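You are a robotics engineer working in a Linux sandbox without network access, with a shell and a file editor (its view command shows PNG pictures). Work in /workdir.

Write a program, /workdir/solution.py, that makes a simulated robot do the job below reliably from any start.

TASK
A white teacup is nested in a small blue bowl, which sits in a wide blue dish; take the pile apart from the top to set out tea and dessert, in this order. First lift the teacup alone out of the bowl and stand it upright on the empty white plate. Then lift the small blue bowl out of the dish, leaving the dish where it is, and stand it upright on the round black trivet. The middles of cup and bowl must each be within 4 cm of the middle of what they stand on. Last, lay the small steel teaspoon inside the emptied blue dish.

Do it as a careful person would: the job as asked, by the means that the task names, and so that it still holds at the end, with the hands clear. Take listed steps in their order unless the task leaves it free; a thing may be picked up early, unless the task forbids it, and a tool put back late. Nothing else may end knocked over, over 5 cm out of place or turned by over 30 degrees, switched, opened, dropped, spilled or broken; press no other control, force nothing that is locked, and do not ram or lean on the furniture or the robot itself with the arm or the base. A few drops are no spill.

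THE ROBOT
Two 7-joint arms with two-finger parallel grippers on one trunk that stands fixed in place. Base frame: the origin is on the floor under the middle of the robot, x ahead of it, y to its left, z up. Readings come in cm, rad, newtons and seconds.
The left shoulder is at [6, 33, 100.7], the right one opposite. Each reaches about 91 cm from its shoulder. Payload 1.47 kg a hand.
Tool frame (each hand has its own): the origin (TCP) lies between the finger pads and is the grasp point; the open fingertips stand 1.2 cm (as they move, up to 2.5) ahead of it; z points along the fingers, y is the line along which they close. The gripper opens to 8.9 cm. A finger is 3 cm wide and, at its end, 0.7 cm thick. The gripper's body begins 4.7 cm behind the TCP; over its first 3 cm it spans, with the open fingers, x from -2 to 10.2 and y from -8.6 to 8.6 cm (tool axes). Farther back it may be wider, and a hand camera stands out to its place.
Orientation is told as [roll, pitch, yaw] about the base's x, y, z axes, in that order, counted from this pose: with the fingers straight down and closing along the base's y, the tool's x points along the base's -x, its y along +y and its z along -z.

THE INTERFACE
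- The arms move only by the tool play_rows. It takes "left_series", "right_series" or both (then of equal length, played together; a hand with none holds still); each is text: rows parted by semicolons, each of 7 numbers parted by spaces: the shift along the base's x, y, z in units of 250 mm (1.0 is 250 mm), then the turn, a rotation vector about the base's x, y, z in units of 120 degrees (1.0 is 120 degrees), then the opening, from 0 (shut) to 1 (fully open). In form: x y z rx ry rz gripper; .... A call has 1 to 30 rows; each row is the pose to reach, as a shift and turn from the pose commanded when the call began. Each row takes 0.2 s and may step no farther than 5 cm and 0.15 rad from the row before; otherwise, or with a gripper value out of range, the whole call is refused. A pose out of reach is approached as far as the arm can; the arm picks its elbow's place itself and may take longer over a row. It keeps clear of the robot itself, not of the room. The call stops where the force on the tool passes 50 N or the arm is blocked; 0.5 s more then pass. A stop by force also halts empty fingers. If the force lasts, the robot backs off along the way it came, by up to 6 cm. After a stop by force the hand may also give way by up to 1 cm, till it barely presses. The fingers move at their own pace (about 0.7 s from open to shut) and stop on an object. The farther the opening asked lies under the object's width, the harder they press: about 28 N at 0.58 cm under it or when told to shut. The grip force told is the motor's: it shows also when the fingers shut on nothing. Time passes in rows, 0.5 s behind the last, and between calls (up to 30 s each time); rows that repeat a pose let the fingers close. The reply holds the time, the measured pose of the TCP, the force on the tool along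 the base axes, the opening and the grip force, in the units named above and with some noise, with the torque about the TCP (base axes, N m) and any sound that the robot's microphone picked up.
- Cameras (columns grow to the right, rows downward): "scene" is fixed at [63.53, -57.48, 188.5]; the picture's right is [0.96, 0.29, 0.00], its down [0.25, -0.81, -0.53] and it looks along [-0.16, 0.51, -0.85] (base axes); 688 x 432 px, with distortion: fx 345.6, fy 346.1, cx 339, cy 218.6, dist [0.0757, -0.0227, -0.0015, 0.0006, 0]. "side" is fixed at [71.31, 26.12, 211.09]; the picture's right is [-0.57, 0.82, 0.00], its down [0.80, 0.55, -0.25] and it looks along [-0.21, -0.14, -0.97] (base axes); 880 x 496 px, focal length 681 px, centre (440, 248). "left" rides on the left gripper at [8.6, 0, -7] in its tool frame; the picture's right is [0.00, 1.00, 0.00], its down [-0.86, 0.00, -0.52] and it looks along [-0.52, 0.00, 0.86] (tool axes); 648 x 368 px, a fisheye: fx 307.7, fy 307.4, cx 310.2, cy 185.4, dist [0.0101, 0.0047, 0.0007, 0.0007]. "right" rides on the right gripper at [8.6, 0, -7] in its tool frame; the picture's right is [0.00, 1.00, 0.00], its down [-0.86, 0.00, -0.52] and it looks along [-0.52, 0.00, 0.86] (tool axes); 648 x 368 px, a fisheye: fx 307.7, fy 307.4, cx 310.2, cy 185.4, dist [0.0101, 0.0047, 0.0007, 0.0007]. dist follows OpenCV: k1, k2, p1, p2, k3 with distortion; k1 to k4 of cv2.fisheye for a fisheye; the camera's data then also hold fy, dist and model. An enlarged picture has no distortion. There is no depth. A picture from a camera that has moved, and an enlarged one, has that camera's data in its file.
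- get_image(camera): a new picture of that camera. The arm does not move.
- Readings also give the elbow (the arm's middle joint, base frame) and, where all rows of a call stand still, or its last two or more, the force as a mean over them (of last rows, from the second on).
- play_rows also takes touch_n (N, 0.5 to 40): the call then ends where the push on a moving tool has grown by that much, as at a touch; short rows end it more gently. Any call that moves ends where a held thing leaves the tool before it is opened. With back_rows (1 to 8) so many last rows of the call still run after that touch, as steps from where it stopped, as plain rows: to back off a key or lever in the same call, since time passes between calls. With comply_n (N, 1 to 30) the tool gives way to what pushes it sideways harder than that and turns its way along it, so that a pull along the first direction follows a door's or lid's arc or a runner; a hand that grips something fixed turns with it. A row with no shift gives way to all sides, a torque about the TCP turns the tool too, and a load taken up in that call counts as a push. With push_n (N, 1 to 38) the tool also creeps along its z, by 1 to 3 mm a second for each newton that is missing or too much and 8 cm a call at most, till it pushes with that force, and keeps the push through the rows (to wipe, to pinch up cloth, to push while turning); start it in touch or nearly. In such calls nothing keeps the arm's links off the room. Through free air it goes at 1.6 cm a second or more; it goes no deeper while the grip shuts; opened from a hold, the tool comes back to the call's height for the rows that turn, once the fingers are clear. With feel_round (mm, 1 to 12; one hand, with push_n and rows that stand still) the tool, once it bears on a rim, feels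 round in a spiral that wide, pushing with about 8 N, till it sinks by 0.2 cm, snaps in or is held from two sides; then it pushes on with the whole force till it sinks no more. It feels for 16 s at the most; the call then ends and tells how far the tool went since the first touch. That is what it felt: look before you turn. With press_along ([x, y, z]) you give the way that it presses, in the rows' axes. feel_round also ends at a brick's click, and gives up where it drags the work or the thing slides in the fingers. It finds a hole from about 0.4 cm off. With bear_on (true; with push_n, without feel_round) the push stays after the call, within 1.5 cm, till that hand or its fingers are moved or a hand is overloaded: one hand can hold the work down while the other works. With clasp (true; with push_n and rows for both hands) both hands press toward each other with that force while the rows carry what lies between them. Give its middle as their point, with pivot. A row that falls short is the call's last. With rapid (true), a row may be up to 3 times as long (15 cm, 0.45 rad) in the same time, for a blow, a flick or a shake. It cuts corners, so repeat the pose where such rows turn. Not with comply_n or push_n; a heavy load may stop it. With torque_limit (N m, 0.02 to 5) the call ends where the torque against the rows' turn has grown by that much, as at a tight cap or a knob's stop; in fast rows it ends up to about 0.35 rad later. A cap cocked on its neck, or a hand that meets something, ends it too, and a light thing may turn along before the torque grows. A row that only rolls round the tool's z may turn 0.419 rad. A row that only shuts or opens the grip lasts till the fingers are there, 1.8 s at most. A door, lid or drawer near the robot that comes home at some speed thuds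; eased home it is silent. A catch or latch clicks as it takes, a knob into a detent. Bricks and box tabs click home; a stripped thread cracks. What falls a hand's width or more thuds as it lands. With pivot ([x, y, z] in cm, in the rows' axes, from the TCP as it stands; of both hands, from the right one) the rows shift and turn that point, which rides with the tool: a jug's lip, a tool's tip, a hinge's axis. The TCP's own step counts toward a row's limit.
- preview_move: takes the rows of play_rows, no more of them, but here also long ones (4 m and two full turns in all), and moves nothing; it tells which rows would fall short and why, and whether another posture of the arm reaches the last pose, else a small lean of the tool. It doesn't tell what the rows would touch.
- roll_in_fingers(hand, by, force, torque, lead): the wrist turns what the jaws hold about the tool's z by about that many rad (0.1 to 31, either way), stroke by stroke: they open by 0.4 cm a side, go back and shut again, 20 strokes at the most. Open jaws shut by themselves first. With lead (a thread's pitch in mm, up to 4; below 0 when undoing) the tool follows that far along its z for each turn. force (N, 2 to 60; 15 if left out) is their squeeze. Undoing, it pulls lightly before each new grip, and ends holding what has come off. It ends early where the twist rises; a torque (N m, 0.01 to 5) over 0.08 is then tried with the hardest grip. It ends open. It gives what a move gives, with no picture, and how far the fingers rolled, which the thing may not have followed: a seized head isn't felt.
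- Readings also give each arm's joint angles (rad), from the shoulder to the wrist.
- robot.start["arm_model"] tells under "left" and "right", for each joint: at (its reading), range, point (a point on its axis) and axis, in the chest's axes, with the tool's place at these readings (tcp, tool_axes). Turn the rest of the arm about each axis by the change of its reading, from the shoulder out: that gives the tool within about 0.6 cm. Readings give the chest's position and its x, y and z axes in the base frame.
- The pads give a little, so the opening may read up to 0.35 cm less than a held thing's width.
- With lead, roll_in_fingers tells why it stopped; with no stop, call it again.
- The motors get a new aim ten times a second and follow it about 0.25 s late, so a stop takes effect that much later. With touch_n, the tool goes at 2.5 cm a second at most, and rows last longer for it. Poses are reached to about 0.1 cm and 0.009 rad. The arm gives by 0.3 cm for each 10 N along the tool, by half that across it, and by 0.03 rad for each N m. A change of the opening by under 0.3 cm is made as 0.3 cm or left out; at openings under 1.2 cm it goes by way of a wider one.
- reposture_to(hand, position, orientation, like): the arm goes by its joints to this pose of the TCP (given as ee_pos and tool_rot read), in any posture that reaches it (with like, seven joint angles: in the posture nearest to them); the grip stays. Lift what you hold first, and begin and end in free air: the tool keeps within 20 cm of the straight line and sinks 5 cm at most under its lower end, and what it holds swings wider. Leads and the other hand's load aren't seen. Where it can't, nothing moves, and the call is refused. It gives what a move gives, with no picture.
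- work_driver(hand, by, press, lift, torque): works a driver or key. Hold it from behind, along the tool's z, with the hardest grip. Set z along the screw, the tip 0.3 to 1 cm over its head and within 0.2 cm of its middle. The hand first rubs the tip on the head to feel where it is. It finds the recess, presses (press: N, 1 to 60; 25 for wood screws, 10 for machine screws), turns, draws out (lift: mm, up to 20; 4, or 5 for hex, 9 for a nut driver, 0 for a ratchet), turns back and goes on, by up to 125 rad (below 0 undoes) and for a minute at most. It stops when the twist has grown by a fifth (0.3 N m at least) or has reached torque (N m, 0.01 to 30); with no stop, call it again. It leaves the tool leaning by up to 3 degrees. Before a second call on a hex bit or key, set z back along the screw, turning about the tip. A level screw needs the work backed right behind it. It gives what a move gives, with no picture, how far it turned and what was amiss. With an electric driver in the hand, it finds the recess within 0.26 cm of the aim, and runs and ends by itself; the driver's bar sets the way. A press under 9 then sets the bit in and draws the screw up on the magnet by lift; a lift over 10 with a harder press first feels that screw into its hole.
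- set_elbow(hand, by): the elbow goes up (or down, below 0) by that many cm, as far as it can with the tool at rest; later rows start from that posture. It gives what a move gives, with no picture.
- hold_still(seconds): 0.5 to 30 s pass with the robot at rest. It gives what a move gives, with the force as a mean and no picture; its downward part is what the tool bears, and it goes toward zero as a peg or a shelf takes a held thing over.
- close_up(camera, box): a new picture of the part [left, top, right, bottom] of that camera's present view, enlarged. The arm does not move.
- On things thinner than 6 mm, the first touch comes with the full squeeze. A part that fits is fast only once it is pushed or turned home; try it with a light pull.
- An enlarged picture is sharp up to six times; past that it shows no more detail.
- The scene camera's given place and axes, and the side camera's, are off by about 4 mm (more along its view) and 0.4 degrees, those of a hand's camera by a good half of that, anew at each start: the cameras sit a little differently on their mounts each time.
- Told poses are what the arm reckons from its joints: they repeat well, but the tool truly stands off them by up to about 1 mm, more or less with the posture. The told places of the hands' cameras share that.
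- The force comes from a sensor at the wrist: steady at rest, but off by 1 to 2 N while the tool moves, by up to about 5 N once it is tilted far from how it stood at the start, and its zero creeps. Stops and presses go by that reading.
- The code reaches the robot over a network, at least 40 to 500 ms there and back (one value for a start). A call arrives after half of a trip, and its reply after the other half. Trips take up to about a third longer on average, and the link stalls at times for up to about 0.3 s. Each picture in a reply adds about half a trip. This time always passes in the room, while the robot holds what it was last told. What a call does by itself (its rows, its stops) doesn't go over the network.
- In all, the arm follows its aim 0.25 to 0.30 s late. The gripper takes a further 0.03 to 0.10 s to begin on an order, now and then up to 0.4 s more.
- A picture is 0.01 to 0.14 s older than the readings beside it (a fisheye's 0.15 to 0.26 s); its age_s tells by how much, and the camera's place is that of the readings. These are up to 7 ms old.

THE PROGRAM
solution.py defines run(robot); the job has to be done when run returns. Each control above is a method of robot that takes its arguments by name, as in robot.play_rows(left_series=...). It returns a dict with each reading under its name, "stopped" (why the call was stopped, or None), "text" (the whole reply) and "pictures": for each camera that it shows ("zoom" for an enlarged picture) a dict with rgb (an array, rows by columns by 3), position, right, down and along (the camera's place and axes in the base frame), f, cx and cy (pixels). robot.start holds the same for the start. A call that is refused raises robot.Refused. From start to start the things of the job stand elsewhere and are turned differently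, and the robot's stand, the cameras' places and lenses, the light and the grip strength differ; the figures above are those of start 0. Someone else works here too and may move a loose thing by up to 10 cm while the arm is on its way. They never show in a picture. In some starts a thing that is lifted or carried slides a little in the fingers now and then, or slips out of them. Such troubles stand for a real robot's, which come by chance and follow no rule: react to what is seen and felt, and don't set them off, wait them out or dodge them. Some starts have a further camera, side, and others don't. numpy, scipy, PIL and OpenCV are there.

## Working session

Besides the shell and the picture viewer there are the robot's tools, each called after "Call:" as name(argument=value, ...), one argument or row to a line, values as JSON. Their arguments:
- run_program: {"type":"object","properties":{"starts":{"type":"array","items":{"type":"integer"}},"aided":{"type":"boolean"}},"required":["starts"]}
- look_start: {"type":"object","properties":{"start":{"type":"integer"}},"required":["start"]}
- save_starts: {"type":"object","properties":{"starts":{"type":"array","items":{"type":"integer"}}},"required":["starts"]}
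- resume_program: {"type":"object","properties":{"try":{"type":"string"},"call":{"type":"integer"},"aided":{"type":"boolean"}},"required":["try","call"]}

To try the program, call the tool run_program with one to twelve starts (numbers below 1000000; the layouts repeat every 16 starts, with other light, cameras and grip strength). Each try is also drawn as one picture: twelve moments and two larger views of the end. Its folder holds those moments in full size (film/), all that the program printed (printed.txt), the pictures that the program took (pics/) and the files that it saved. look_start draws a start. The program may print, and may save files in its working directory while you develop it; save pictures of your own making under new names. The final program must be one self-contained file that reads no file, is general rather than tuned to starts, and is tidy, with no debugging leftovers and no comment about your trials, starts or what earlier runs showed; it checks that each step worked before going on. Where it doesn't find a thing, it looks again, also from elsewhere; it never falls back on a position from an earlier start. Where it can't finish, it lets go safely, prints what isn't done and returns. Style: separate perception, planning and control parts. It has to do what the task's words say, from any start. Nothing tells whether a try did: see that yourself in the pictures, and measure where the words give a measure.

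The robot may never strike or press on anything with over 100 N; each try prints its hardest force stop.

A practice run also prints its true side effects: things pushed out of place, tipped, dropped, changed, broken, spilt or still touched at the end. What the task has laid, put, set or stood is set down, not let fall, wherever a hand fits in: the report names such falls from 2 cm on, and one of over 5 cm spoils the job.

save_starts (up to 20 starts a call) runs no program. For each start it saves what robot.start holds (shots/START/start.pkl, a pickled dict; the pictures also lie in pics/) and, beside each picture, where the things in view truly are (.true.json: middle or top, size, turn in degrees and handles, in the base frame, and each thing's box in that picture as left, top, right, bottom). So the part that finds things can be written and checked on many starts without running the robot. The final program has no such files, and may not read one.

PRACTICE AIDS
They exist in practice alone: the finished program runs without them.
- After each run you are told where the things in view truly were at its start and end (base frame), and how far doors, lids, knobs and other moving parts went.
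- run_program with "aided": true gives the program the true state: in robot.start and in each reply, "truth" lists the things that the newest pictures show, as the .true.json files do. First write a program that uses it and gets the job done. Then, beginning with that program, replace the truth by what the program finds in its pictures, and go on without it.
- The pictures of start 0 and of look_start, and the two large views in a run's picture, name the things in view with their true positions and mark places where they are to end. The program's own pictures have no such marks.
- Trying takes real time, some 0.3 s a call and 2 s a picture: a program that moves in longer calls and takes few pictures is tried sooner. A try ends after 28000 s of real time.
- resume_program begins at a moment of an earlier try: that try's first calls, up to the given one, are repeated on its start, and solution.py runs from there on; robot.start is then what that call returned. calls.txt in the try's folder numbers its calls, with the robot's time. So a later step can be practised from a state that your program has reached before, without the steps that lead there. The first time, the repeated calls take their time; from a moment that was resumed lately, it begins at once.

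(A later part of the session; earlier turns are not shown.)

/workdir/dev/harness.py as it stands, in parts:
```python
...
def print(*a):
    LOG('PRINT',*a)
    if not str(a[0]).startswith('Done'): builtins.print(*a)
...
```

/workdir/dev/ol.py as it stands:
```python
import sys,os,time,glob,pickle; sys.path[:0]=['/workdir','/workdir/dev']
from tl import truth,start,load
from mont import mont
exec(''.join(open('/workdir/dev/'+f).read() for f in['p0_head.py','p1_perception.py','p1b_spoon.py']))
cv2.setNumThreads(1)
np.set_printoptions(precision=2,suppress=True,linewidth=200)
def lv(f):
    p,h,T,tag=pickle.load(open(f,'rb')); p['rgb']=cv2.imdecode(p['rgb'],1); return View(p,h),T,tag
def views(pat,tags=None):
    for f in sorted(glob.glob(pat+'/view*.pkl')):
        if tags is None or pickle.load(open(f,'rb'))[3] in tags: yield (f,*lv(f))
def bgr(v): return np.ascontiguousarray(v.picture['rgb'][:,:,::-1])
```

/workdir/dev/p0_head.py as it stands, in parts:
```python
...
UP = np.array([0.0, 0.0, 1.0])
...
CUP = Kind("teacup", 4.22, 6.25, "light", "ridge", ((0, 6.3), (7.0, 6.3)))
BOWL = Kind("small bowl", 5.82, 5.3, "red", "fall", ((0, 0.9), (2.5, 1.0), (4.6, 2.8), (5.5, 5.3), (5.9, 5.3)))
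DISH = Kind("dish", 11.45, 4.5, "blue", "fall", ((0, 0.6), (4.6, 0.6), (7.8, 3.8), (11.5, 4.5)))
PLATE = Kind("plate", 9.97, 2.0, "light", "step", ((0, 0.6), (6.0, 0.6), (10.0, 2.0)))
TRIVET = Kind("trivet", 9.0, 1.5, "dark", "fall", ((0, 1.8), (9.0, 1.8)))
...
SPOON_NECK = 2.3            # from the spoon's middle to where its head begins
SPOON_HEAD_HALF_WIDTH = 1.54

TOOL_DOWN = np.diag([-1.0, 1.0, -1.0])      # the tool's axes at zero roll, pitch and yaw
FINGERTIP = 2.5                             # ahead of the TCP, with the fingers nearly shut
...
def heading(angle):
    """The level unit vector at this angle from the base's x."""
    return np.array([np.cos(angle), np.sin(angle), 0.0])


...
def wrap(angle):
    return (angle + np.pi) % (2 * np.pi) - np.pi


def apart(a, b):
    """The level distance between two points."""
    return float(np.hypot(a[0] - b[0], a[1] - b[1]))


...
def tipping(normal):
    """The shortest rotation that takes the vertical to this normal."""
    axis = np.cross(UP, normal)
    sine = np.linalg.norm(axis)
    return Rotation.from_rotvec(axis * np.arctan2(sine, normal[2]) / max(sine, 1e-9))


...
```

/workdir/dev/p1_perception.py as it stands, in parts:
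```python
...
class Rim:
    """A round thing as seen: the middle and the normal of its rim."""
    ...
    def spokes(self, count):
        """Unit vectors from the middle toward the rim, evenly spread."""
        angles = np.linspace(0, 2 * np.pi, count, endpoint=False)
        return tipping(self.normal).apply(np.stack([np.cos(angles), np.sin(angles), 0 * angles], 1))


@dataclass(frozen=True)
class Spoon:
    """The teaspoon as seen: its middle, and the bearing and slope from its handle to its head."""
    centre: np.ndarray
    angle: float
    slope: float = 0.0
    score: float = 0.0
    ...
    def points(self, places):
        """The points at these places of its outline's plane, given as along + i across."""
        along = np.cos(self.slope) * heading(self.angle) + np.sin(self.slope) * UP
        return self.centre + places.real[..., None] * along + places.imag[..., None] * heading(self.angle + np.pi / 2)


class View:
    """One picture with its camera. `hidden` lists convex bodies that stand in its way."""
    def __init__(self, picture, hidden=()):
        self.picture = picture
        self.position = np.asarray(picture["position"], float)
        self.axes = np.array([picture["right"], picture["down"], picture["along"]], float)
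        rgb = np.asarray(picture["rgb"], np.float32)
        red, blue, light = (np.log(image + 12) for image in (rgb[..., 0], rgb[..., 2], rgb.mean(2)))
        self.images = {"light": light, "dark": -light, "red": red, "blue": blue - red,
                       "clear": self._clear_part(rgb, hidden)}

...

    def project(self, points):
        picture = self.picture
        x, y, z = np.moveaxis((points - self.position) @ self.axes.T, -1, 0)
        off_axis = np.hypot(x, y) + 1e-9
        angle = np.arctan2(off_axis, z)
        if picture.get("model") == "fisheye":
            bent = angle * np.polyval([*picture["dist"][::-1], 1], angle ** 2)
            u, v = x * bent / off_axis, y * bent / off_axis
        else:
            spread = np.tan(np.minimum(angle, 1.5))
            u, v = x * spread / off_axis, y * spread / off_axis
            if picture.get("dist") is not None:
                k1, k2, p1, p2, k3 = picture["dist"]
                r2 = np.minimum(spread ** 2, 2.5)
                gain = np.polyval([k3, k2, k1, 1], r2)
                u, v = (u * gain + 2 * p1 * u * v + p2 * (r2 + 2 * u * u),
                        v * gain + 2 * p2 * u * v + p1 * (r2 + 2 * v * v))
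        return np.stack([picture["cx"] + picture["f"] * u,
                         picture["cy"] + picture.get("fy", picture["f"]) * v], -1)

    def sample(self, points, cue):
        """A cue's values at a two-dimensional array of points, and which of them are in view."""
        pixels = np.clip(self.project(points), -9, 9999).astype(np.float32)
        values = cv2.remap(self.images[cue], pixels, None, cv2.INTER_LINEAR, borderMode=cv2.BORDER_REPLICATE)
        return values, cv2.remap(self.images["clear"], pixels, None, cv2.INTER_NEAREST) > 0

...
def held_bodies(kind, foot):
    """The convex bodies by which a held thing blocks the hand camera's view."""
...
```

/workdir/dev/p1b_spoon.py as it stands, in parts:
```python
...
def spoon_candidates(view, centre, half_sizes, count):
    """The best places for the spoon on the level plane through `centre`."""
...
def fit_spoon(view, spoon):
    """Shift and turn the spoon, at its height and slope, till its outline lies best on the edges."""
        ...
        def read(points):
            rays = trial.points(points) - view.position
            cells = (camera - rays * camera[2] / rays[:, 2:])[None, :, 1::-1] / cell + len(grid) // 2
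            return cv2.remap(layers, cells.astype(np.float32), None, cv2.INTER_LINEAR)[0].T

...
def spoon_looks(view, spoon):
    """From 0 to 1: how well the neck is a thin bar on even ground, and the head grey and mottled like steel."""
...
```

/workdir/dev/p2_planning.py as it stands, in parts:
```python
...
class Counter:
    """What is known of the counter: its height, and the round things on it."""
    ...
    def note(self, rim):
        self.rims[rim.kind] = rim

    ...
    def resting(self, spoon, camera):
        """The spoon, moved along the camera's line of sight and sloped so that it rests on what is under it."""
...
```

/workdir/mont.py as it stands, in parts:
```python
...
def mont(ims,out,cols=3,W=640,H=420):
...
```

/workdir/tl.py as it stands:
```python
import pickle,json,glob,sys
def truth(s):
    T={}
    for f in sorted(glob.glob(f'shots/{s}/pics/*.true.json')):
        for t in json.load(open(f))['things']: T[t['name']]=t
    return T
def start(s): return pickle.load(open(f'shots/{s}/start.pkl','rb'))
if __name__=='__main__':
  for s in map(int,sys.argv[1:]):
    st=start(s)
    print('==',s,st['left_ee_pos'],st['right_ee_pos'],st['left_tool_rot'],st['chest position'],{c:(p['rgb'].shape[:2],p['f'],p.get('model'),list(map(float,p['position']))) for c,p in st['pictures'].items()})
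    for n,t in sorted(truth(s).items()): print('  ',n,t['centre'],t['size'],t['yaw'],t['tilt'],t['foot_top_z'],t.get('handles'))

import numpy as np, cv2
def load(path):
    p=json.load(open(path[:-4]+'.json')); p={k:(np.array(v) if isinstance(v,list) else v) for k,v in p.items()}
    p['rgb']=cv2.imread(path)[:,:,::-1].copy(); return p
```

```bash
cd /workdir && export OMP_NUM_THREADS=1 && for s in 41 44 46 47; do echo == $s; grep -n -A14 "TEST drop" runs/013_start$s/log.txt | grep -E "TEST|VIEW|TRUE teasp|SEE" | cut -c1-150; done; cat mont.py
```

```text
== 41
114:PRINT TEST drop teaspoon at [-3.2, 22.5, 9.7]
120-   VIEW 17 
121-   SEE hand dish dof 2 [64.1, 4.8, 90.1] score 1.00 tilt 0 dist 27 err [0.1, -0.21, 0.13] cpu 0.0
125-   VIEW 18 
126-   SEE hand dish dof 2 [64.1, 5.1, 90.1] score 0.97 tilt 0 dist 27 err [0.07, 0.08, 0.13] cpu 0.0
== 44
120:PRINT TEST drop teaspoon at [2.7, 28.4, 9.3]
126-   VIEW 17 
127-   SEE spoon NONE
130-   VIEW 18 
131-   SEE spoon NONE
134-   VIEW 19 
== 46
133:PRINT TEST drop teaspoon at [0.2, 12.1, 10.1]
139-   VIEW 21 
140-   SEE spoon NONE
143-   VIEW 22 
144-   SEE spoon NONE
147-   VIEW 23 
== 47
123:PRINT TEST drop teaspoon at [-3.1, 35.1, 7.8]
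129-   VIEW 18 
130-   SEE hand dish dof 2 [64.0, 10.0, 90.1] score 0.81 tilt 0 dist 27 err [-0.0, 0.04, 0.1] cpu 0.0
134-   VIEW 19 
135-   SEE hand dish dof 2 [63.9, 10.1, 90.1] score 0.79 tilt 0 dist 27 err [-0.1, 0.14, 0.1] cpu 0.0
import sys,cv2,numpy as np
def mont(ims,out,cols=3,W=640,H=420):
    T=[]
    for im in ims:
        if isinstance(im,str):
            n=im; im=cv2.imread(im)
        else: n=None
        s=min(W/im.shape[1],H/im.shape[0]); im=cv2.resize(im,None,fx=s,fy=s,interpolation=cv2.INTER_AREA if s<1 else cv2.INTER_CUBIC)[:H,:W]
        t=np.zeros((H,W,3),np.uint8); t[:im.shape[0],:im.shape[1]]=im
        if n: cv2.putText(t,n[-28:],(3,12),0,.4,(0,0,255),1)
        T.append(t)
    while len(T)%cols: T.append(np.zeros((H,W,3),np.uint8))
    cv2.imwrite(out,np.vstack([np.hstack(T[i:i+cols]) for i in range(0,len(T),cols)]))
if __name__=='__main__':
    mont(sys.argv[5:],sys.argv[1],int(sys.argv[2]),int(sys.argv[3]),int(sys.argv[4]))
```

```bash
cd /workdir && export OMP_NUM_THREADS=1 && python3 - <<'E'
exec(open('dev/ol.py').read())
ims=[]
for s,ns in((41,(19,20)),(44,(17,18)),(46,(21,22)),(47,(20,21))):
    for n in ns:
        v,T,_=lv(f'runs/013_start{s}/view{n:03d}.pkl'); t=T['teaspoon']; print(s,n,t['centre'],t['yaw'],t['tilt'],t['foot_top_z'],T['rice bowl']['centre'])
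        ims.append(bgr(v))
mont(ims,'pics/m1.png',2,648,368)
E
```

```text
41 19 [64.7, -16.6, 96.4] -162.0 35 [91.7, 101.1] [61.4, -19.4, 94.5]
41 20 [64.7, -16.6, 96.4] -162.0 35 [91.7, 101.1] [61.4, -19.4, 94.5]
44 17 [54.8, -23.8, 96.4] 61.0 36 [91.7, 101.2] [57.2, -20.0, 94.5]
44 18 [54.8, -23.8, 96.4] 61.0 36 [91.7, 101.2] [57.2, -20.0, 94.5]
46 21 [57.9, -16.7, 94.9] -81.0 46 [89.2, 100.5] [59.5, -8.2, 94.5]
46 22 [57.9, -16.7, 94.9] -81.0 46 [89.2, 100.5] [59.5, -8.2, 94.5]
47 20 [68.4, -7.6, 90.7] -148.0 5 [89.9, 91.5] [62.2, -22.0, 94.5]
47 21 [68.4, -7.6, 90.7] -148.0 5 [89.9, 91.5] [62.2, -22.0, 94.5]
```

View /workdir/pics/m1.png

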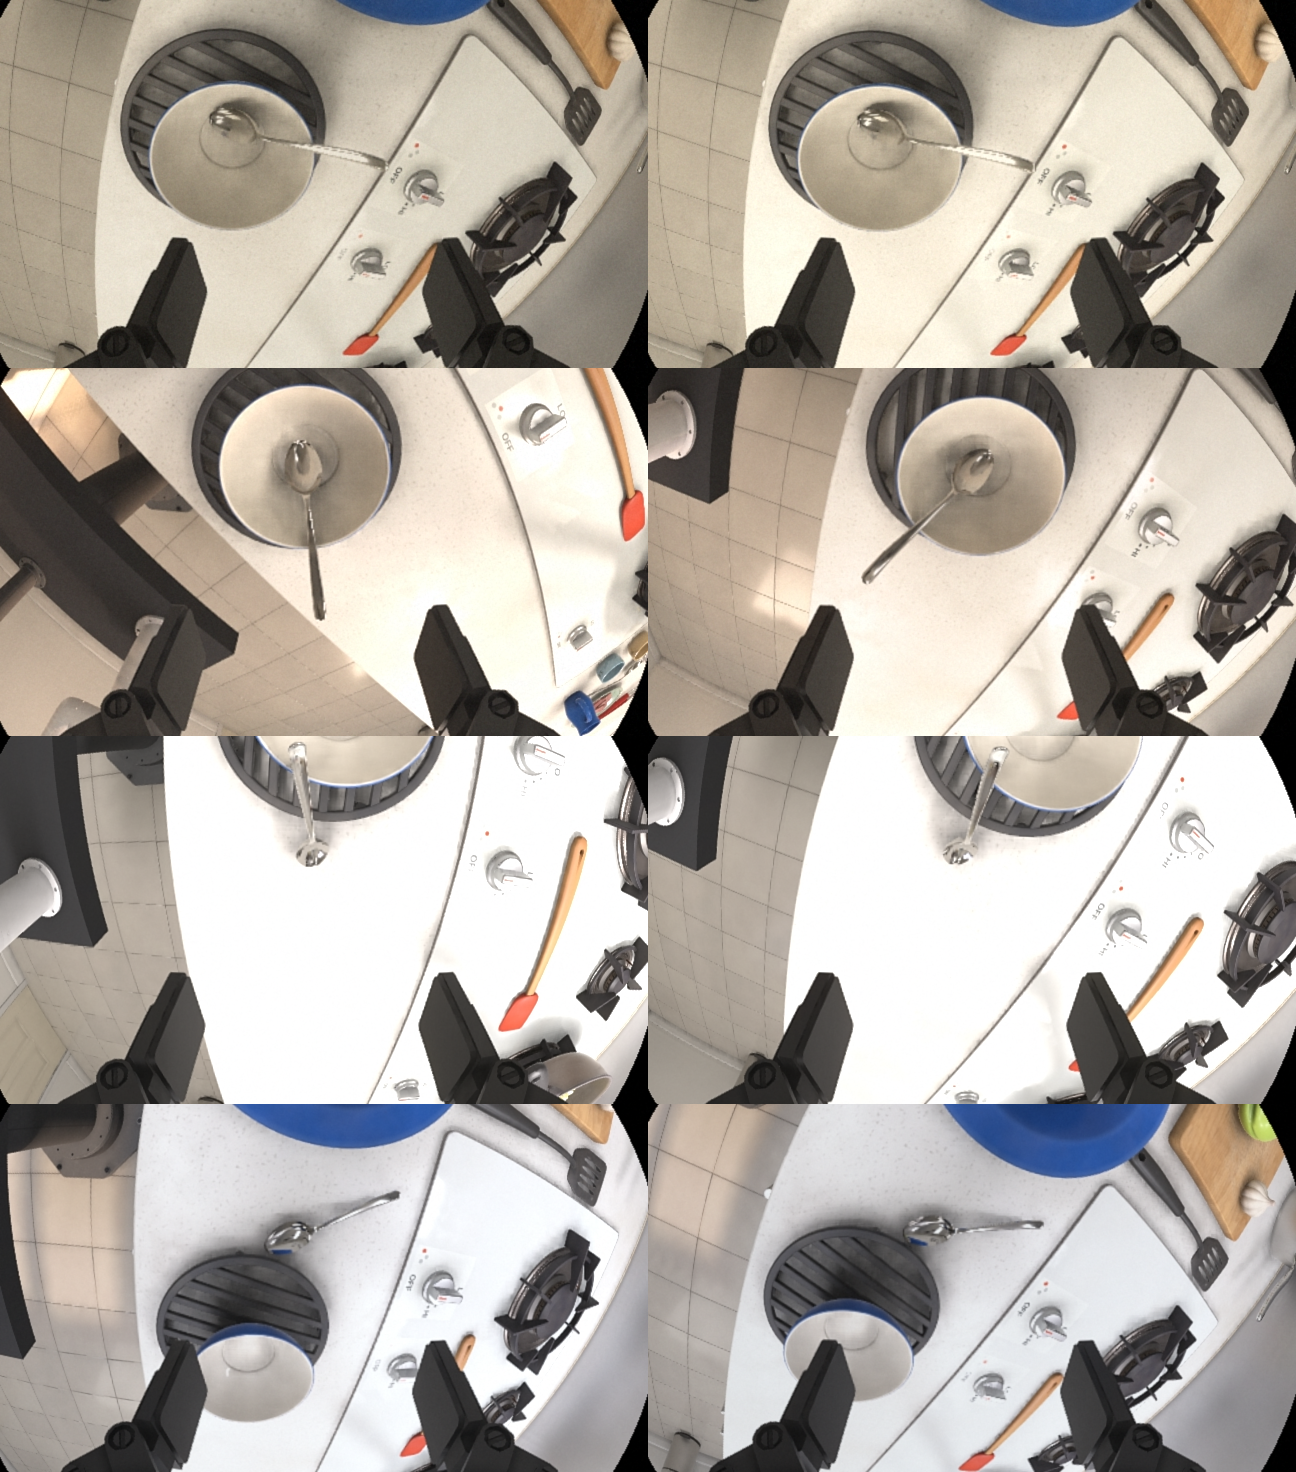

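```bash
cd /workdir && cat dev/t11.py; echo ------; cat dev/t12.py; ls /tmp/cand*; for d in runs/*; do n=$(ls $d/view*.pkl 2>/dev/null | wc -l); [ $n -gt 0 ] && echo -n "$(basename $d):$n "; done
```

```text
import ol,re
from ol import *
from multiprocessing import Pool
def one(f):
    v,T,tag=lv(f); t=T['teaspoon']; c=np.array(t['centre']); out=[]
    mid=v.position+v.axes[2]*(90.7-v.position[2])/v.axes[2][2]
    for k in spoon_candidates(v,mid,(24,24),8):
        s=fit_spoon(v,k); ok=apart(s.centre,c)<2 and abs(wrap(s.angle-np.radians(t['yaw'])))<.2
        out.append((f,'x',ok,*[(q.centre,q.angle,q.slope,q.score) for q in (k,s,s)],c,t['tilt']))
    return out
if __name__=='__main__':
    F=[]
    for d in sorted(glob.glob(sys.argv[1])):
        F+=[d+'/view%03d.pkl'%int(n) for n in re.findall(r'VIEW (\d+) \n   SEE spoon',open(d+'/log.txt').read())]
    with Pool(2) as p: R=sum(p.map(one,F),[])
    pickle.dump(R,open(sys.argv[2],'wb')); print(len(R))
------
from ol import *
R=sum([pickle.load(open(f,'rb')) for f in sorted(glob.glob('/tmp/cand*.pkl'))],[])
g=np.arange(-10,10,.05)[None]+1j*np.arange(-4,4,.05)[:,None]
P=[];N=[];last=None
for f,tag,ok,k,s,s5,c,tilt in R:
    if ok or (s[3]>.3 and apart(s[0],c)>9):
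        if f!=last: v,T,_=lv(f); last=f
        s=fit_spoon(v,Spoon(*s)); l=spoon_looks(v,s)
        rg=lambda a,b,cue:v.sample(s.points(np.array([spoon_outline(x)[1][0] for x in np.linspace(a,b,7)])),cue)[0]
        shade=np.median(rg(-1.2,-.3,'red'))-np.percentile(rg(1,3,'red'),80)
        im=cv2.remap(bgr(v),v.project(s.points(g)).astype(np.float32),None,1); cv2.putText(im,'%.2f %.2f'%(s.score,l),(2,14),0,.5,(0,0,255),1)
        (P if ok else N).append((np.array([s.score*l,s.score,l,shade,*(s.centre-T['serving dish']['centre'])[:2].round()]),f[14:-4],im))
P.sort(key=lambda x:x[0][0]); N.sort(key=lambda x:-x[0][0])
for x in P[:10]+['']+N[:10]: print(*x[:2])
print(np.percentile([p[0] for p in P],[0,5,50],axis=0))
mont([x[2] for x in P[:8]+N[:8]],'/tmp/a.png',4,400,160)
/tmp/cand.pkl
/tmp/cand2.pkl
011_start16:31 011_start17:31 011_start18:27 011_start19:27 011_start20:27 011_start21:33 011_start22:32 011_start23:27 011_start24:32 011_start25:40 011_start26:27 011_start27:27 012_start28:22 012_start29:22 012_start30:24 012_start31:24 012_start32:25 012_start33:22 012_start34:27 012_start35:28 012_start36:24 012_start37:29 012_start38:26 012_start39:22 013_start40:21 013_start41:86 013_start42:32 013_start43:18 013_start44:67 013_start45:26 013_start46:60 013_start47:86 
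```

```bash
cd /workdir && export OMP_NUM_THREADS=1 && cat > dev/t13.py <<'E'
from ol import *
# index of all hand views with the spoon's true pose
I=[]
for f in sorted(glob.glob('/workdir/runs/*/view*.pkl')):
    p,h,T,tag=pickle.load(open(f,'rb'))
    if p.get('model')!='fisheye' or 'teaspoon' not in T: continue
    p['rgb']=np.zeros((4,4,3),np.uint8); v=View(p); t=T['teaspoon']; c=np.array(t['centre'],float)
    s=Spoon(c,np.radians(t['yaw'])); px=v.project(s.points(np.array([-7,7+0j])))
    inside=(px>5).all() and (px<[643,363]).all()
    d=v.position-c
    I.append(dict(f=f,inside=inside,dist=np.linalg.norm(d),side=np.degrees(np.arctan2(d@heading(s.angle+np.pi/2),d[2])),along=np.degrees(np.arctan2(d@heading(s.angle),d[2])),t=t))
pickle.dump(I,open('/tmp/index.pkl','wb'))
J=sorted([i for i in I if i['inside'] and i['t']['centre'][2]<91 and i['t']['tilt']<10 and abs(i['side'])>35],key=lambda i:i['dist'])
g=np.arange(-9,9,.03)[None]+1j*np.arange(3,-3,-.03)[:,None]
ims=[];seen=set()
for i in J:
    key=i['f'].split('/')[3]
    if key in seen: continue
    seen.add(key); v,T,_=lv(i['f']); t=i['t']; c=np.array(t['centre'])
    P=c+g.real[...,None]*heading(np.radians(t['yaw']))+g.imag[...,None]*UP
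    im=cv2.remap(bgr(v),v.project(P).astype(np.float32),None,cv2.INTER_CUBIC)
    for x in range(-8,9,2):
        for z in(-1,0,1): cv2.circle(im,(int((x+9)/.03),int((3-z)/.03)),1,(0,0,255),-1)
    print(i['f'][14:],round(i['dist']),round(i['side']),t['size'],t['foot_top_z'],t['tilt']); ims.append(im)
    if len(ims)==8: break
mont(ims,'/workdir/pics/m2.png',2,600,200)
E
cd dev; python3 t13.py
```

```text
012_start32/view015.pkl 23 46 [14.0, 2.9, 1.4] [90.0, 91.4] 0
011_start22/view016.pkl 23 -50 [14.0, 2.9, 1.4] [90.0, 91.4] 0
011_start18/view016.pkl 23 51 [14.0, 2.9, 1.4] [90.0, 91.4] 0
012_start38/view017.pkl 28 -58 [14.0, 2.9, 1.4] [90.0, 91.4] 0
012_start35/view016.pkl 32 62 [14.0, 2.9, 1.4] [90.0, 91.4] 0
011_start19/view016.pkl 32 62 [14.0, 2.9, 1.4] [90.0, 91.4] 0
013_start41/view013.pkl 33 -65 [14.0, 2.9, 1.4] [90.0, 91.4] 0
011_start16/view016.pkl 34 57 [14.0, 2.9, 1.4] [90.0, 91.4] 0
```

View /workdir/pics/m2.png

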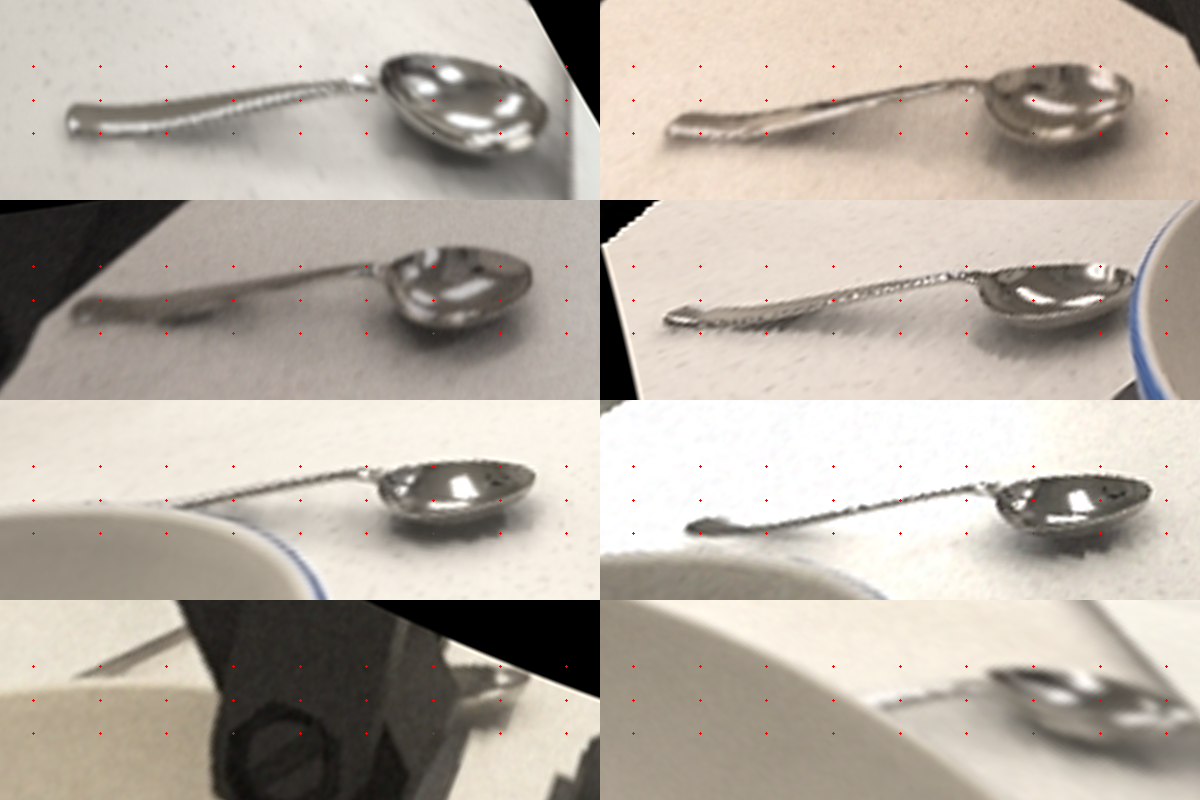

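```bash
cd /workdir/dev && export OMP_NUM_THREADS=1 && sed -i "s/'p1b_spoon.py'\]/'p1b_spoon.py','p2_planning.py']/" ol.py && cat >> ol.py <<'E'
TN={CUP:'teacup',BOWL:'rice bowl',DISH:'serving dish',PLATE:'side plate',TRIVET:'trivet'}
def true_counter(T):
    c=Counter(90.0)
    for k,n in TN.items():
        if n in T:
            t=T[n]; p=np.array(t['centre'],float); p[2]=t['foot_top_z'][0]+k.height
            if k is CUP: p-=1.3*heading(np.radians(t['yaw']))
            c.note(Rim(k,p))
    return c
E
cat > t14.py <<'E'
# cache of fitted spoon candidates in all views that were searched for the spoon
import re
from ol import *
from multiprocessing import Pool
def one(f):
    v,T,tag=lv(f); C=true_counter(T); out=[]
    mid=v.position+v.axes[2]*(90.7-v.position[2])/v.axes[2][2]
    for level in (0,4):
        for s in spoon_candidates(v,mid+level*UP,(24,24),8):
            k=s.score
            for _ in range(3): s=fit_spoon(v,C.resting(s,v.position))
            out.append((s.centre,s.angle,s.slope,k))
    return f,out
if __name__=='__main__':
    F=[];keys=set()
    old={r[0] for r in pickle.load(open('/tmp/cand.pkl','rb'))}
    for d in sorted(glob.glob('/workdir/runs/01[23]*')):
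        old|={d+'/view%03d.pkl'%int(n) for n in re.findall(r'VIEW (\d+) \n   SEE spoon',open(d+'/log.txt').read())}
    for f in sorted(old):
        if not os.path.exists(f): continue
        p=pickle.load(open(f,'rb'))[0]
        key=(f.split('/')[3],*np.round(np.array(p['position'])/3))
        if p.get('model')=='fisheye' and key not in keys: keys.add(key); F.append(f)
    print(len(F),flush=True)
    with Pool(2) as p: R=dict(p.map(one,F,1))
    pickle.dump(R,open('/tmp/fitted.pkl','wb'))
E
time python3 t14.py
```

```text
115
real	5m14.822s
user	10m17.826s
sys	0m4.245s
```

```bash
cd /workdir/dev && export OMP_NUM_THREADS=1 && cat > t15.py <<'E'
import ol
from ol import *
from multiprocessing import Pool
if len(sys.argv)>1: exec(open(sys.argv[1]).read(),ol.__dict__); globals().update({k:v for k,v in ol.__dict__.items() if k[0]!='_'})
R=pickle.load(open('/tmp/fitted.pkl','rb')); I={i['f']:i for i in pickle.load(open('/tmp/index.pkl','rb'))}
g=np.arange(-10,10,.0625)[None]+1j*np.arange(-4,4,.0625)[:,None]
def pic(v,s,l):
    im=cv2.remap(bgr(v),v.project(s.points(g)).astype(np.float32),None,1); cv2.putText(im,'%.2f %.2f'%(s.score,l),(2,14),0,.5,(0,0,255),1); return im
def one(f):
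    v,T,_=lv(f); t=T['teaspoon']; c=np.array(t['centre'],float); P=[];N=[]
    s=Spoon(c,np.radians(t['yaw']))
    if I[f]['inside'] and c[2]<91.2 and v.sample(s.points(np.linspace(-6,6,5)[None]+0j),'red')[1].all() and np.hypot(np.tan(np.radians(I[f]['side'])),np.tan(np.radians(I[f]['along'])))<1.1:
        s=fit_spoon(v,fit_spoon(v,s)); l=spoon_looks(v,s); e=s.centre-c
        P.append((np.array([s.score*l,s.score,l,I[f]['dist'],I[f]['side'],e@heading(s.angle),e@heading(s.angle+np.pi/2),np.degrees(wrap(s.angle-np.radians(t['yaw'])))]),f[14:-4],pic(v,s,l)))
    done=[]
    for k in R[f]:
        if apart(k[0],c)>9 and all(apart(k[0],d)>1.5 for d in done):
            done.append(k[0]); s=fit_spoon(v,Spoon(*k)); l=spoon_looks(v,s)
            N.append((np.array([s.score*l,s.score,l,*s.centre]),f[14:-4],pic(v,s,l)))
    return P,N
with Pool(2) as p: Q=p.map(one,list(R))
P=sum((q[0] for q in Q),[]); N=sum((q[1] for q in Q),[])
P.sort(key=lambda x:x[0][0]); N.sort(key=lambda x:-x[0][0])
for x in P[:7]+['']+N[:5]: print(*x[:2])
print(len(P),len(N)); print(np.percentile([p[0] for p in P],[5,25,50,95],axis=0))
mont([x[2] for x in P[:8]+N[:8]],'/workdir/pics/m3.png',4,320,128)
E
time python3 t15.py
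cat > /tmp/v1.py <<'E'
SPOON_ARCH=((-5.0,2.0,3.0,7.0),(-0.55,0.6,0.3,0.1))
def points(self, places):
    along = np.cos(self.slope) * heading(self.angle) + np.sin(self.slope) * UP
    return self.centre + places.real[..., None] * along + places.imag[..., None] * heading(self.angle + np.pi / 2)+np.interp(places.real,*SPOON_ARCH)[...,None]*self.normal
Spoon.points=points
E
python3 t15.py /tmp/v1.py
```

```text
[  0.     0.     1.    45.54 -35.29   0.     0.     0.  ] 013_start47/view026
[  0.15   0.16   0.93  28.41 -21.71  -0.    -0.08  -0.28] 013_start47/view021
[  0.19   0.2    0.92  28.11 -20.76  -0.11   0.07  -0.84] 013_start47/view020
[ 0.28  0.28  1.   15.99 -1.26  0.31 -0.02  3.93] 012_start37/view020
[ 0.28  0.38  0.75 48.3  43.37 -0.45  0.27 -3.46] 012_start35/view020
[  0.31   0.31   1.    37.22 -18.77  -0.32  -0.47   2.34] 013_start47/view025
[  0.32   0.32   1.    27.64 -31.41  -0.37  -0.4   -6.58] 013_start47/view030

[ 0.51  0.55  0.92 52.49 -0.15 90.7 ] 013_start42/view024
[ 0.43  0.58  0.75 52.83  0.26 90.7 ] 013_start42/view028
[  0.4    0.53   0.75  60.11 -11.17  90.7 ] 013_start47/view025
[ 0.38  0.46  0.83 79.54 14.33 90.7 ] 012_start35/view021
[ 0.38  0.48  0.8  84.48  3.99 90.7 ] 013_start41/view024
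61 1229
[[  0.28   0.28   0.75  16.14 -25.19  -0.45  -0.36  -1.56]
 [  0.54   0.57   1.    16.74 -11.17  -0.18  -0.13  -0.87]
 [  0.67   0.67   1.    27.76  -0.28  -0.01  -0.01  -0.29]
 [  0.84   0.84   1.    40.32  18.96   0.36   0.4    2.34]]
[  0.     0.     1.    45.54 -35.29   0.     0.     0.  ] 013_start47/view026
[  0.     0.     1.    27.64 -31.41   0.     0.     0.  ] 013_start47/view030
[  0.17   0.19   0.88  28.41 -21.71  -0.01   0.01  -1.45] 013_start47/view021
[  0.22   0.22   1.    28.11 -20.76  -0.09  -0.05  -0.34] 013_start47/view020
[ 0.3   0.3   1.   15.99 -1.26  0.2  -0.05  4.43] 012_start37/view020
[  0.3    0.3    1.    37.22 -18.77  -0.55  -0.35  -7.27] 013_start47/view025
[ 0.31  0.42  0.75 48.3  43.37 -0.42  0.23 -0.44] 012_start35/view020

[ 0.51  0.55  0.92 52.48 -0.16 90.7 ] 013_start42/view024
[ 0.43  0.58  0.75 52.81  0.3  90.7 ] 013_start42/view028
[  0.41   0.54   0.75  60.08 -11.21  90.7 ] 013_start47/view025
[ 0.4   0.48  0.83 79.46 14.3  90.7 ] 012_start35/view021
[ 0.37  0.54  0.69 79.09  3.68 90.7 ] 013_start44/view022
61 1229
[[  0.22   0.22   0.75  16.14 -25.19  -0.46  -0.29  -1.37]
 [  0.51   0.56   1.    16.74 -11.17  -0.19  -0.11  -0.59]
 [  0.68   0.68   1.    27.76  -0.28  -0.03  -0.    -0.33]
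 [  0.84   0.84   1.    40.32  18.96   0.26   0.41   1.71]]
real	0m12.526s
user	0m22.858s
sys	0m0.392s
```

View /workdir/pics/m3.png

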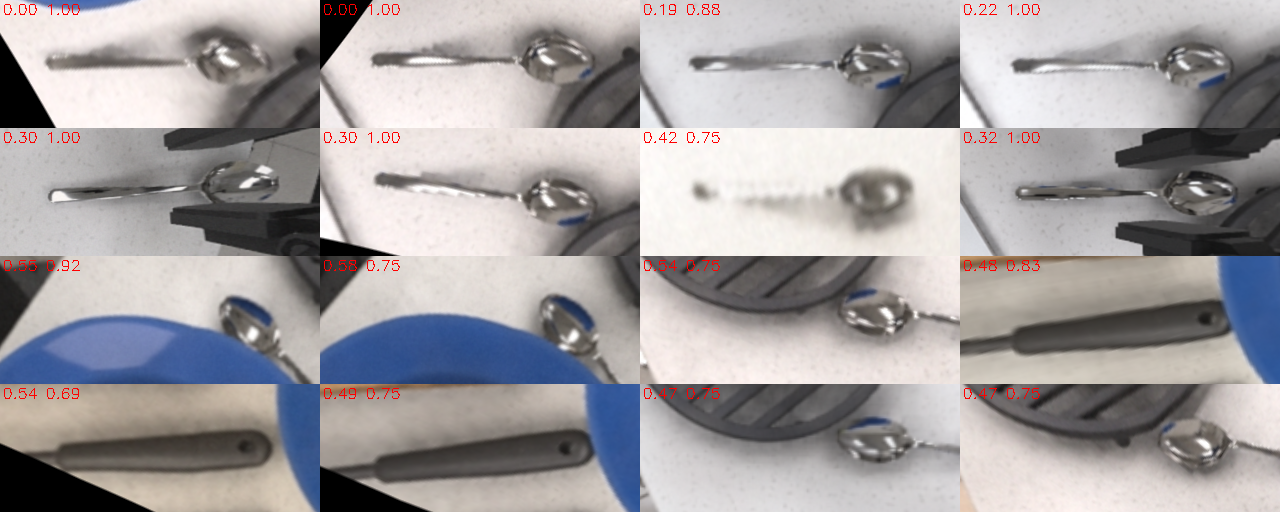

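```bash
cd /workdir/dev && export OMP_NUM_THREADS=1 && python3 - <<'E'
import re
def sub(f,a,b):
    s=open(f).read(); assert s.count(a)==1,(f,a,s.count(a)); open(f,'w').write(s.replace(a,b))
sub('p0_head.py','''SPOON_HEAD_HALF_WIDTH = 1.54
''','''SPOON_HEAD_HALF_WIDTH = 1.54
SPOON_ARCH = ((-5.0, -0.55), (2.0, 0.6), (3.0, 0.3), (7.0, 0.1))       # (along, up) from its middle
''')
sub('p1_perception.py','''        """The points at these places of its outline's plane, given as along + i across."""
        along = np.cos(self.slope) * heading(self.angle) + np.sin(self.slope) * UP
        return self.centre + places.real[..., None] * along + places.imag[..., None] * heading(self.angle + np.pi / 2)
''','''        """The points at these places on and round it, given as along + i across."""
        across = heading(self.angle + np.pi / 2)
        local = np.stack([places.real, places.imag, np.interp(places.real, *np.transpose(SPOON_ARCH))], -1)
        return self.centre + local @ [np.cross(across, self.normal), across, self.normal]
''')
sub('p1_perception.py','''        return tipping(self.normal).apply(np.stack([np.cos(angles), np.sin(angles), 0 * angles], 1))

''','''        return tipping(self.normal).apply(np.stack([np.cos(angles), np.sin(angles), 0 * angles], 1))

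    def body(self):
        """Points whose convex hull holds the thing."""
        rings = self.kind.radius * np.multiply.outer((0.55, 0.92, 1.05), self.spokes(16))
        return np.vstack([self.foot + ring + level * self.kind.height * self.normal
                          for ring, level in zip(rings, (0.0, 0.4, 1.0))])

''')
sub('p1_perception.py','''        self.picture = picture
        self.position''','''        self.picture, self.hidden = picture, hidden
        self.position''')
sub('p1_perception.py','''    def project(self, points):''','''    def without(self, rims):
        """The same view with these things left out."""
        return View(self.picture, [*self.hidden, *(rim.body() for rim in rims)])

    def project(self, points):''')
s=open('p1_perception.py').read(); s=re.sub(r'def held_bodies.*?\n\n\n','',s,flags=re.S); open('p1_perception.py','w').write(s)
E
cat > /tmp/v2.py <<'E'
_lv=lv
def lv(f):
    v,T,t=_lv(f); return v.without(true_counter(T).rims.values()),T,t
E
time python3 t15.py /tmp/v2.py
cat > t16.py <<'E'
from ol import *
I=pickle.load(open('/tmp/index.pkl','rb')); keys=set()
for i in I:
    t=i['t']
    if i['inside'] and '013_start4' in i['f'] and t['centre'][2]>91.2 and i['dist']<40 and t['foot_top_z'][0]<92:
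        v,T,_=lv(i['f']); key=(i['f'].split('/')[3],*np.round(v.position/3))
        if key in keys or apart(t['centre'],T['serving dish']['centre'])<4: continue
        keys.add(key); C=true_counter(T)
        best=max((fit_spoon(v,fit_spoon(v,Spoon(np.array(t['centre']),np.radians(t['yaw']),sg*np.radians(t['tilt'])))) for sg in(-1,1)),key=lambda s:s.score)
        s=best
        for _ in range(3): s=fit_spoon(v,C.resting(s,v.position))
        print(i['f'][14:-4],np.array([i['dist'],best.score,spoon_looks(v,best),np.degrees(best.slope)]),best.centre-t['centre'],'rest',np.array([s.score,spoon_looks(v,s),np.degrees(s.slope)]),s.centre-t['centre'])
E
python3 t16.py
```

```text
[  0.     0.     1.    45.54 -35.29   0.     0.     0.  ] 013_start47/view026
[ 0.3   0.3   1.   15.99 -1.26  0.2  -0.05  4.43] 012_start37/view020
[ 0.31  0.42  0.75 48.3  43.37 -0.42  0.23 -0.44] 012_start35/view020
[ 0.41  0.41  1.   16.72  0.29 -0.25 -0.13 -1.09] 013_start47/view046
[  0.43   0.46   0.94  28.41 -21.71  -0.28  -0.24  -4.04] 013_start47/view021
[  0.46   0.46   1.    28.11 -20.76  -0.58  -0.53  -4.23] 013_start47/view020
[  0.47   0.47   1.    27.64 -31.41  -0.15  -0.34  -2.25] 013_start47/view030

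[  0.42   0.55   0.75  59.95 -10.74  90.7 ] 013_start47/view025
[  0.41   0.54   0.75  59.78 -10.91  90.7 ] 013_start47/view030
[  0.38   0.5    0.75  60.01 -10.98  90.7 ] 013_start47/view021
[  0.37   0.49   0.75  59.66 -11.11  90.7 ] 013_start47/view059
[  0.36   0.48   0.75  59.9  -10.97  90.7 ] 013_start47/view020
58 1229
[[  0.39   0.42   0.9   16.13 -25.65  -0.53  -0.33  -2.52]
 [  0.56   0.57   1.    16.73  -7.37  -0.23  -0.13  -0.85]
 [  0.69   0.69   1.    27.84  -0.11  -0.03  -0.    -0.41]
 [  0.84   0.84   1.    40.54  19.13   0.26   0.42   1.4 ]]
013_start41/view017 [ 30.36   0.     1.   -35.  ] [0. 0. 0.] rest [  0.     1.   -33.29] [-0.05  0.48  0.69]
013_start41/view018 [ 34.87   0.     1.   -35.  ] [0. 0. 0.] rest [  0.     1.   -29.92] [-0.43  0.79  0.75]
013_start41/view019 [ 21.96   0.29   1.   -35.  ] [-0.15  0.19  0.  ] rest [  0.25   1.   -32.59] [-0.01  0.36  0.61]
013_start41/view023 [ 29.98   0.13   1.   -35.  ] [-0.01  0.03  0.  ] rest [  0.12   0.79 -31.13] [-0.4  -0.    0.46]
013_start41/view028 [ 35.82   0.     0.69 -35.  ] [0. 0. 0.] rest [  0.     1.   -32.69] [0.07 0.73 0.7 ]
013_start41/view029 [ 22.61   0.36   0.67 -35.  ] [-0.19 -0.03  0.  ] rest [  0.35   0.73 -33.48] [0.09 0.34 0.68]
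013_start41/view030 [ 22.92   0.     0.55 -35.  ] [0. 0. 0.] rest [  0.01   0.92 -32.7 ] [-0.14  0.58  0.7 ]
013_start41/view038 [ 34.     0.     0.58 -35.  ] [0. 0. 0.] rest [  0.     0.66 -33.26] [0.08 0.63 0.69]
013_start41/view039 [ 22.39   0.42   0.76 -35.  ] [-0.14  0.09  0.  ] rest [  0.45   0.83 -33.5 ] [0.13 0.4  0.68]
013_start44/view017 [ 22.79   0.45   0.71 -36.  ] [-0.16 -0.03  0.  ] rest [  0.46   0.72 -33.92] [-0.08  0.16  0.67]
013_start44/view018 [ 22.46   0.42   0.95 -36.  ] [ 0.02 -0.03  0.  ] rest [  0.44   0.84 -33.97] [-0.27 -0.02  0.67]
013_start44/view021 [ 31.01   0.31   0.99 -36.  ] [-0.05 -0.12  0.  ] rest [  0.33   0.91 -33.98] [-0.35 -0.06  0.67]
013_start44/view025 [ 21.6    0.39   0.54 -36.  ] [-0.08  0.    0.  ] rest [  0.38   0.59 -34.02] [-0.31 -0.11  0.67]
013_start44/view026 [ 22.56   0.48   1.   -36.  ] [-0.46  0.15  0.  ] rest [  0.46   0.98 -33.77] [-0.47  0.27  0.68]
013_start44/view034 [ 22.82   0.53   1.   -36.  ] [-0.14 -0.07  0.  ] rest [  0.52   1.   -34.02] [-0.19  0.06  0.67]
013_start44/view051 [ 15.14   0.59   1.   -36.  ] [0.04 0.03 0.  ] rest [  0.54   1.   -31.45] [0.04 0.23 0.45]
013_start44/view053 [ 22.08   0.36   0.98 -34.  ] [-0.01 -0.17  0.  ] rest [  0.39   1.   -33.66] [-0.22 -0.13  0.75]
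013_start44/view060 [ 22.1    0.31   0.55 -34.  ] [-0.09  0.11  0.  ] rest [  0.31   0.51 -33.39] [-0.41  0.02  0.73]
013_start44/view061 [ 21.91   0.37   1.   -34.  ] [-0.04  0.25  0.  ] rest [  0.34   1.   -31.37] [-0.03  0.32  0.55]
013_start46/view025 [ 30.23   0.25   0.92 -46.  ] [-0.11 -0.33  0.  ] rest [  0.     0.   -36.87] [-0.12 -0.32  0.03]
013_start46/view027 [ 36.86   0.28   0.75 -46.  ] [0.26 0.04 0.  ] rest [  0.     0.   -36.87] [0.35 0.35 0.47]
013_start46/view029 [ 21.44   0.24   0.82 -46.  ] [ 0.12 -0.04  0.  ] rest [  0.     0.   -36.87] [0.12 0.05 0.24]
013_start46/view030 [ 21.28   0.18   1.   -46.  ] [0.03 0.03 0.  ] rest [  0.     0.   -36.87] [0.01 0.15 0.24]
013_start46/view044 [ 21.55   0.08   0.76 -12.  ] [0.55 0.04 0.  ] rest [0.   0.76 0.  ] [1.39 0.02 0.8 ]
013_start46/view045 [ 28.93   0.6    0.75 -11.  ] [-0.08 -0.09  0.  ] rest [  0.56   0.75 -15.44] [0.4  0.05 0.73]
013_start46/view052 [17.39  0.34  0.82 11.  ] [-1.39  1.34  0.  ] rest [0.3 0.9 0. ] [-0.85  1.41  0.8 ]
013_start46/view053 [ 26.16   0.59   0.75 -11.  ] [0.05 0.02 0.  ] rest [  0.55   0.75 -15.44] [0.01 0.13 0.73]
013_start46/view060 [ 17.43   0.6    1.   -11.  ] [ 0.12 -0.01  0.  ] rest [  0.58   1.   -14.32] [ 0.18 -0.03  0.61]
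real	0m17.610s
user	0m33.024s
sys	0m0.309s
```

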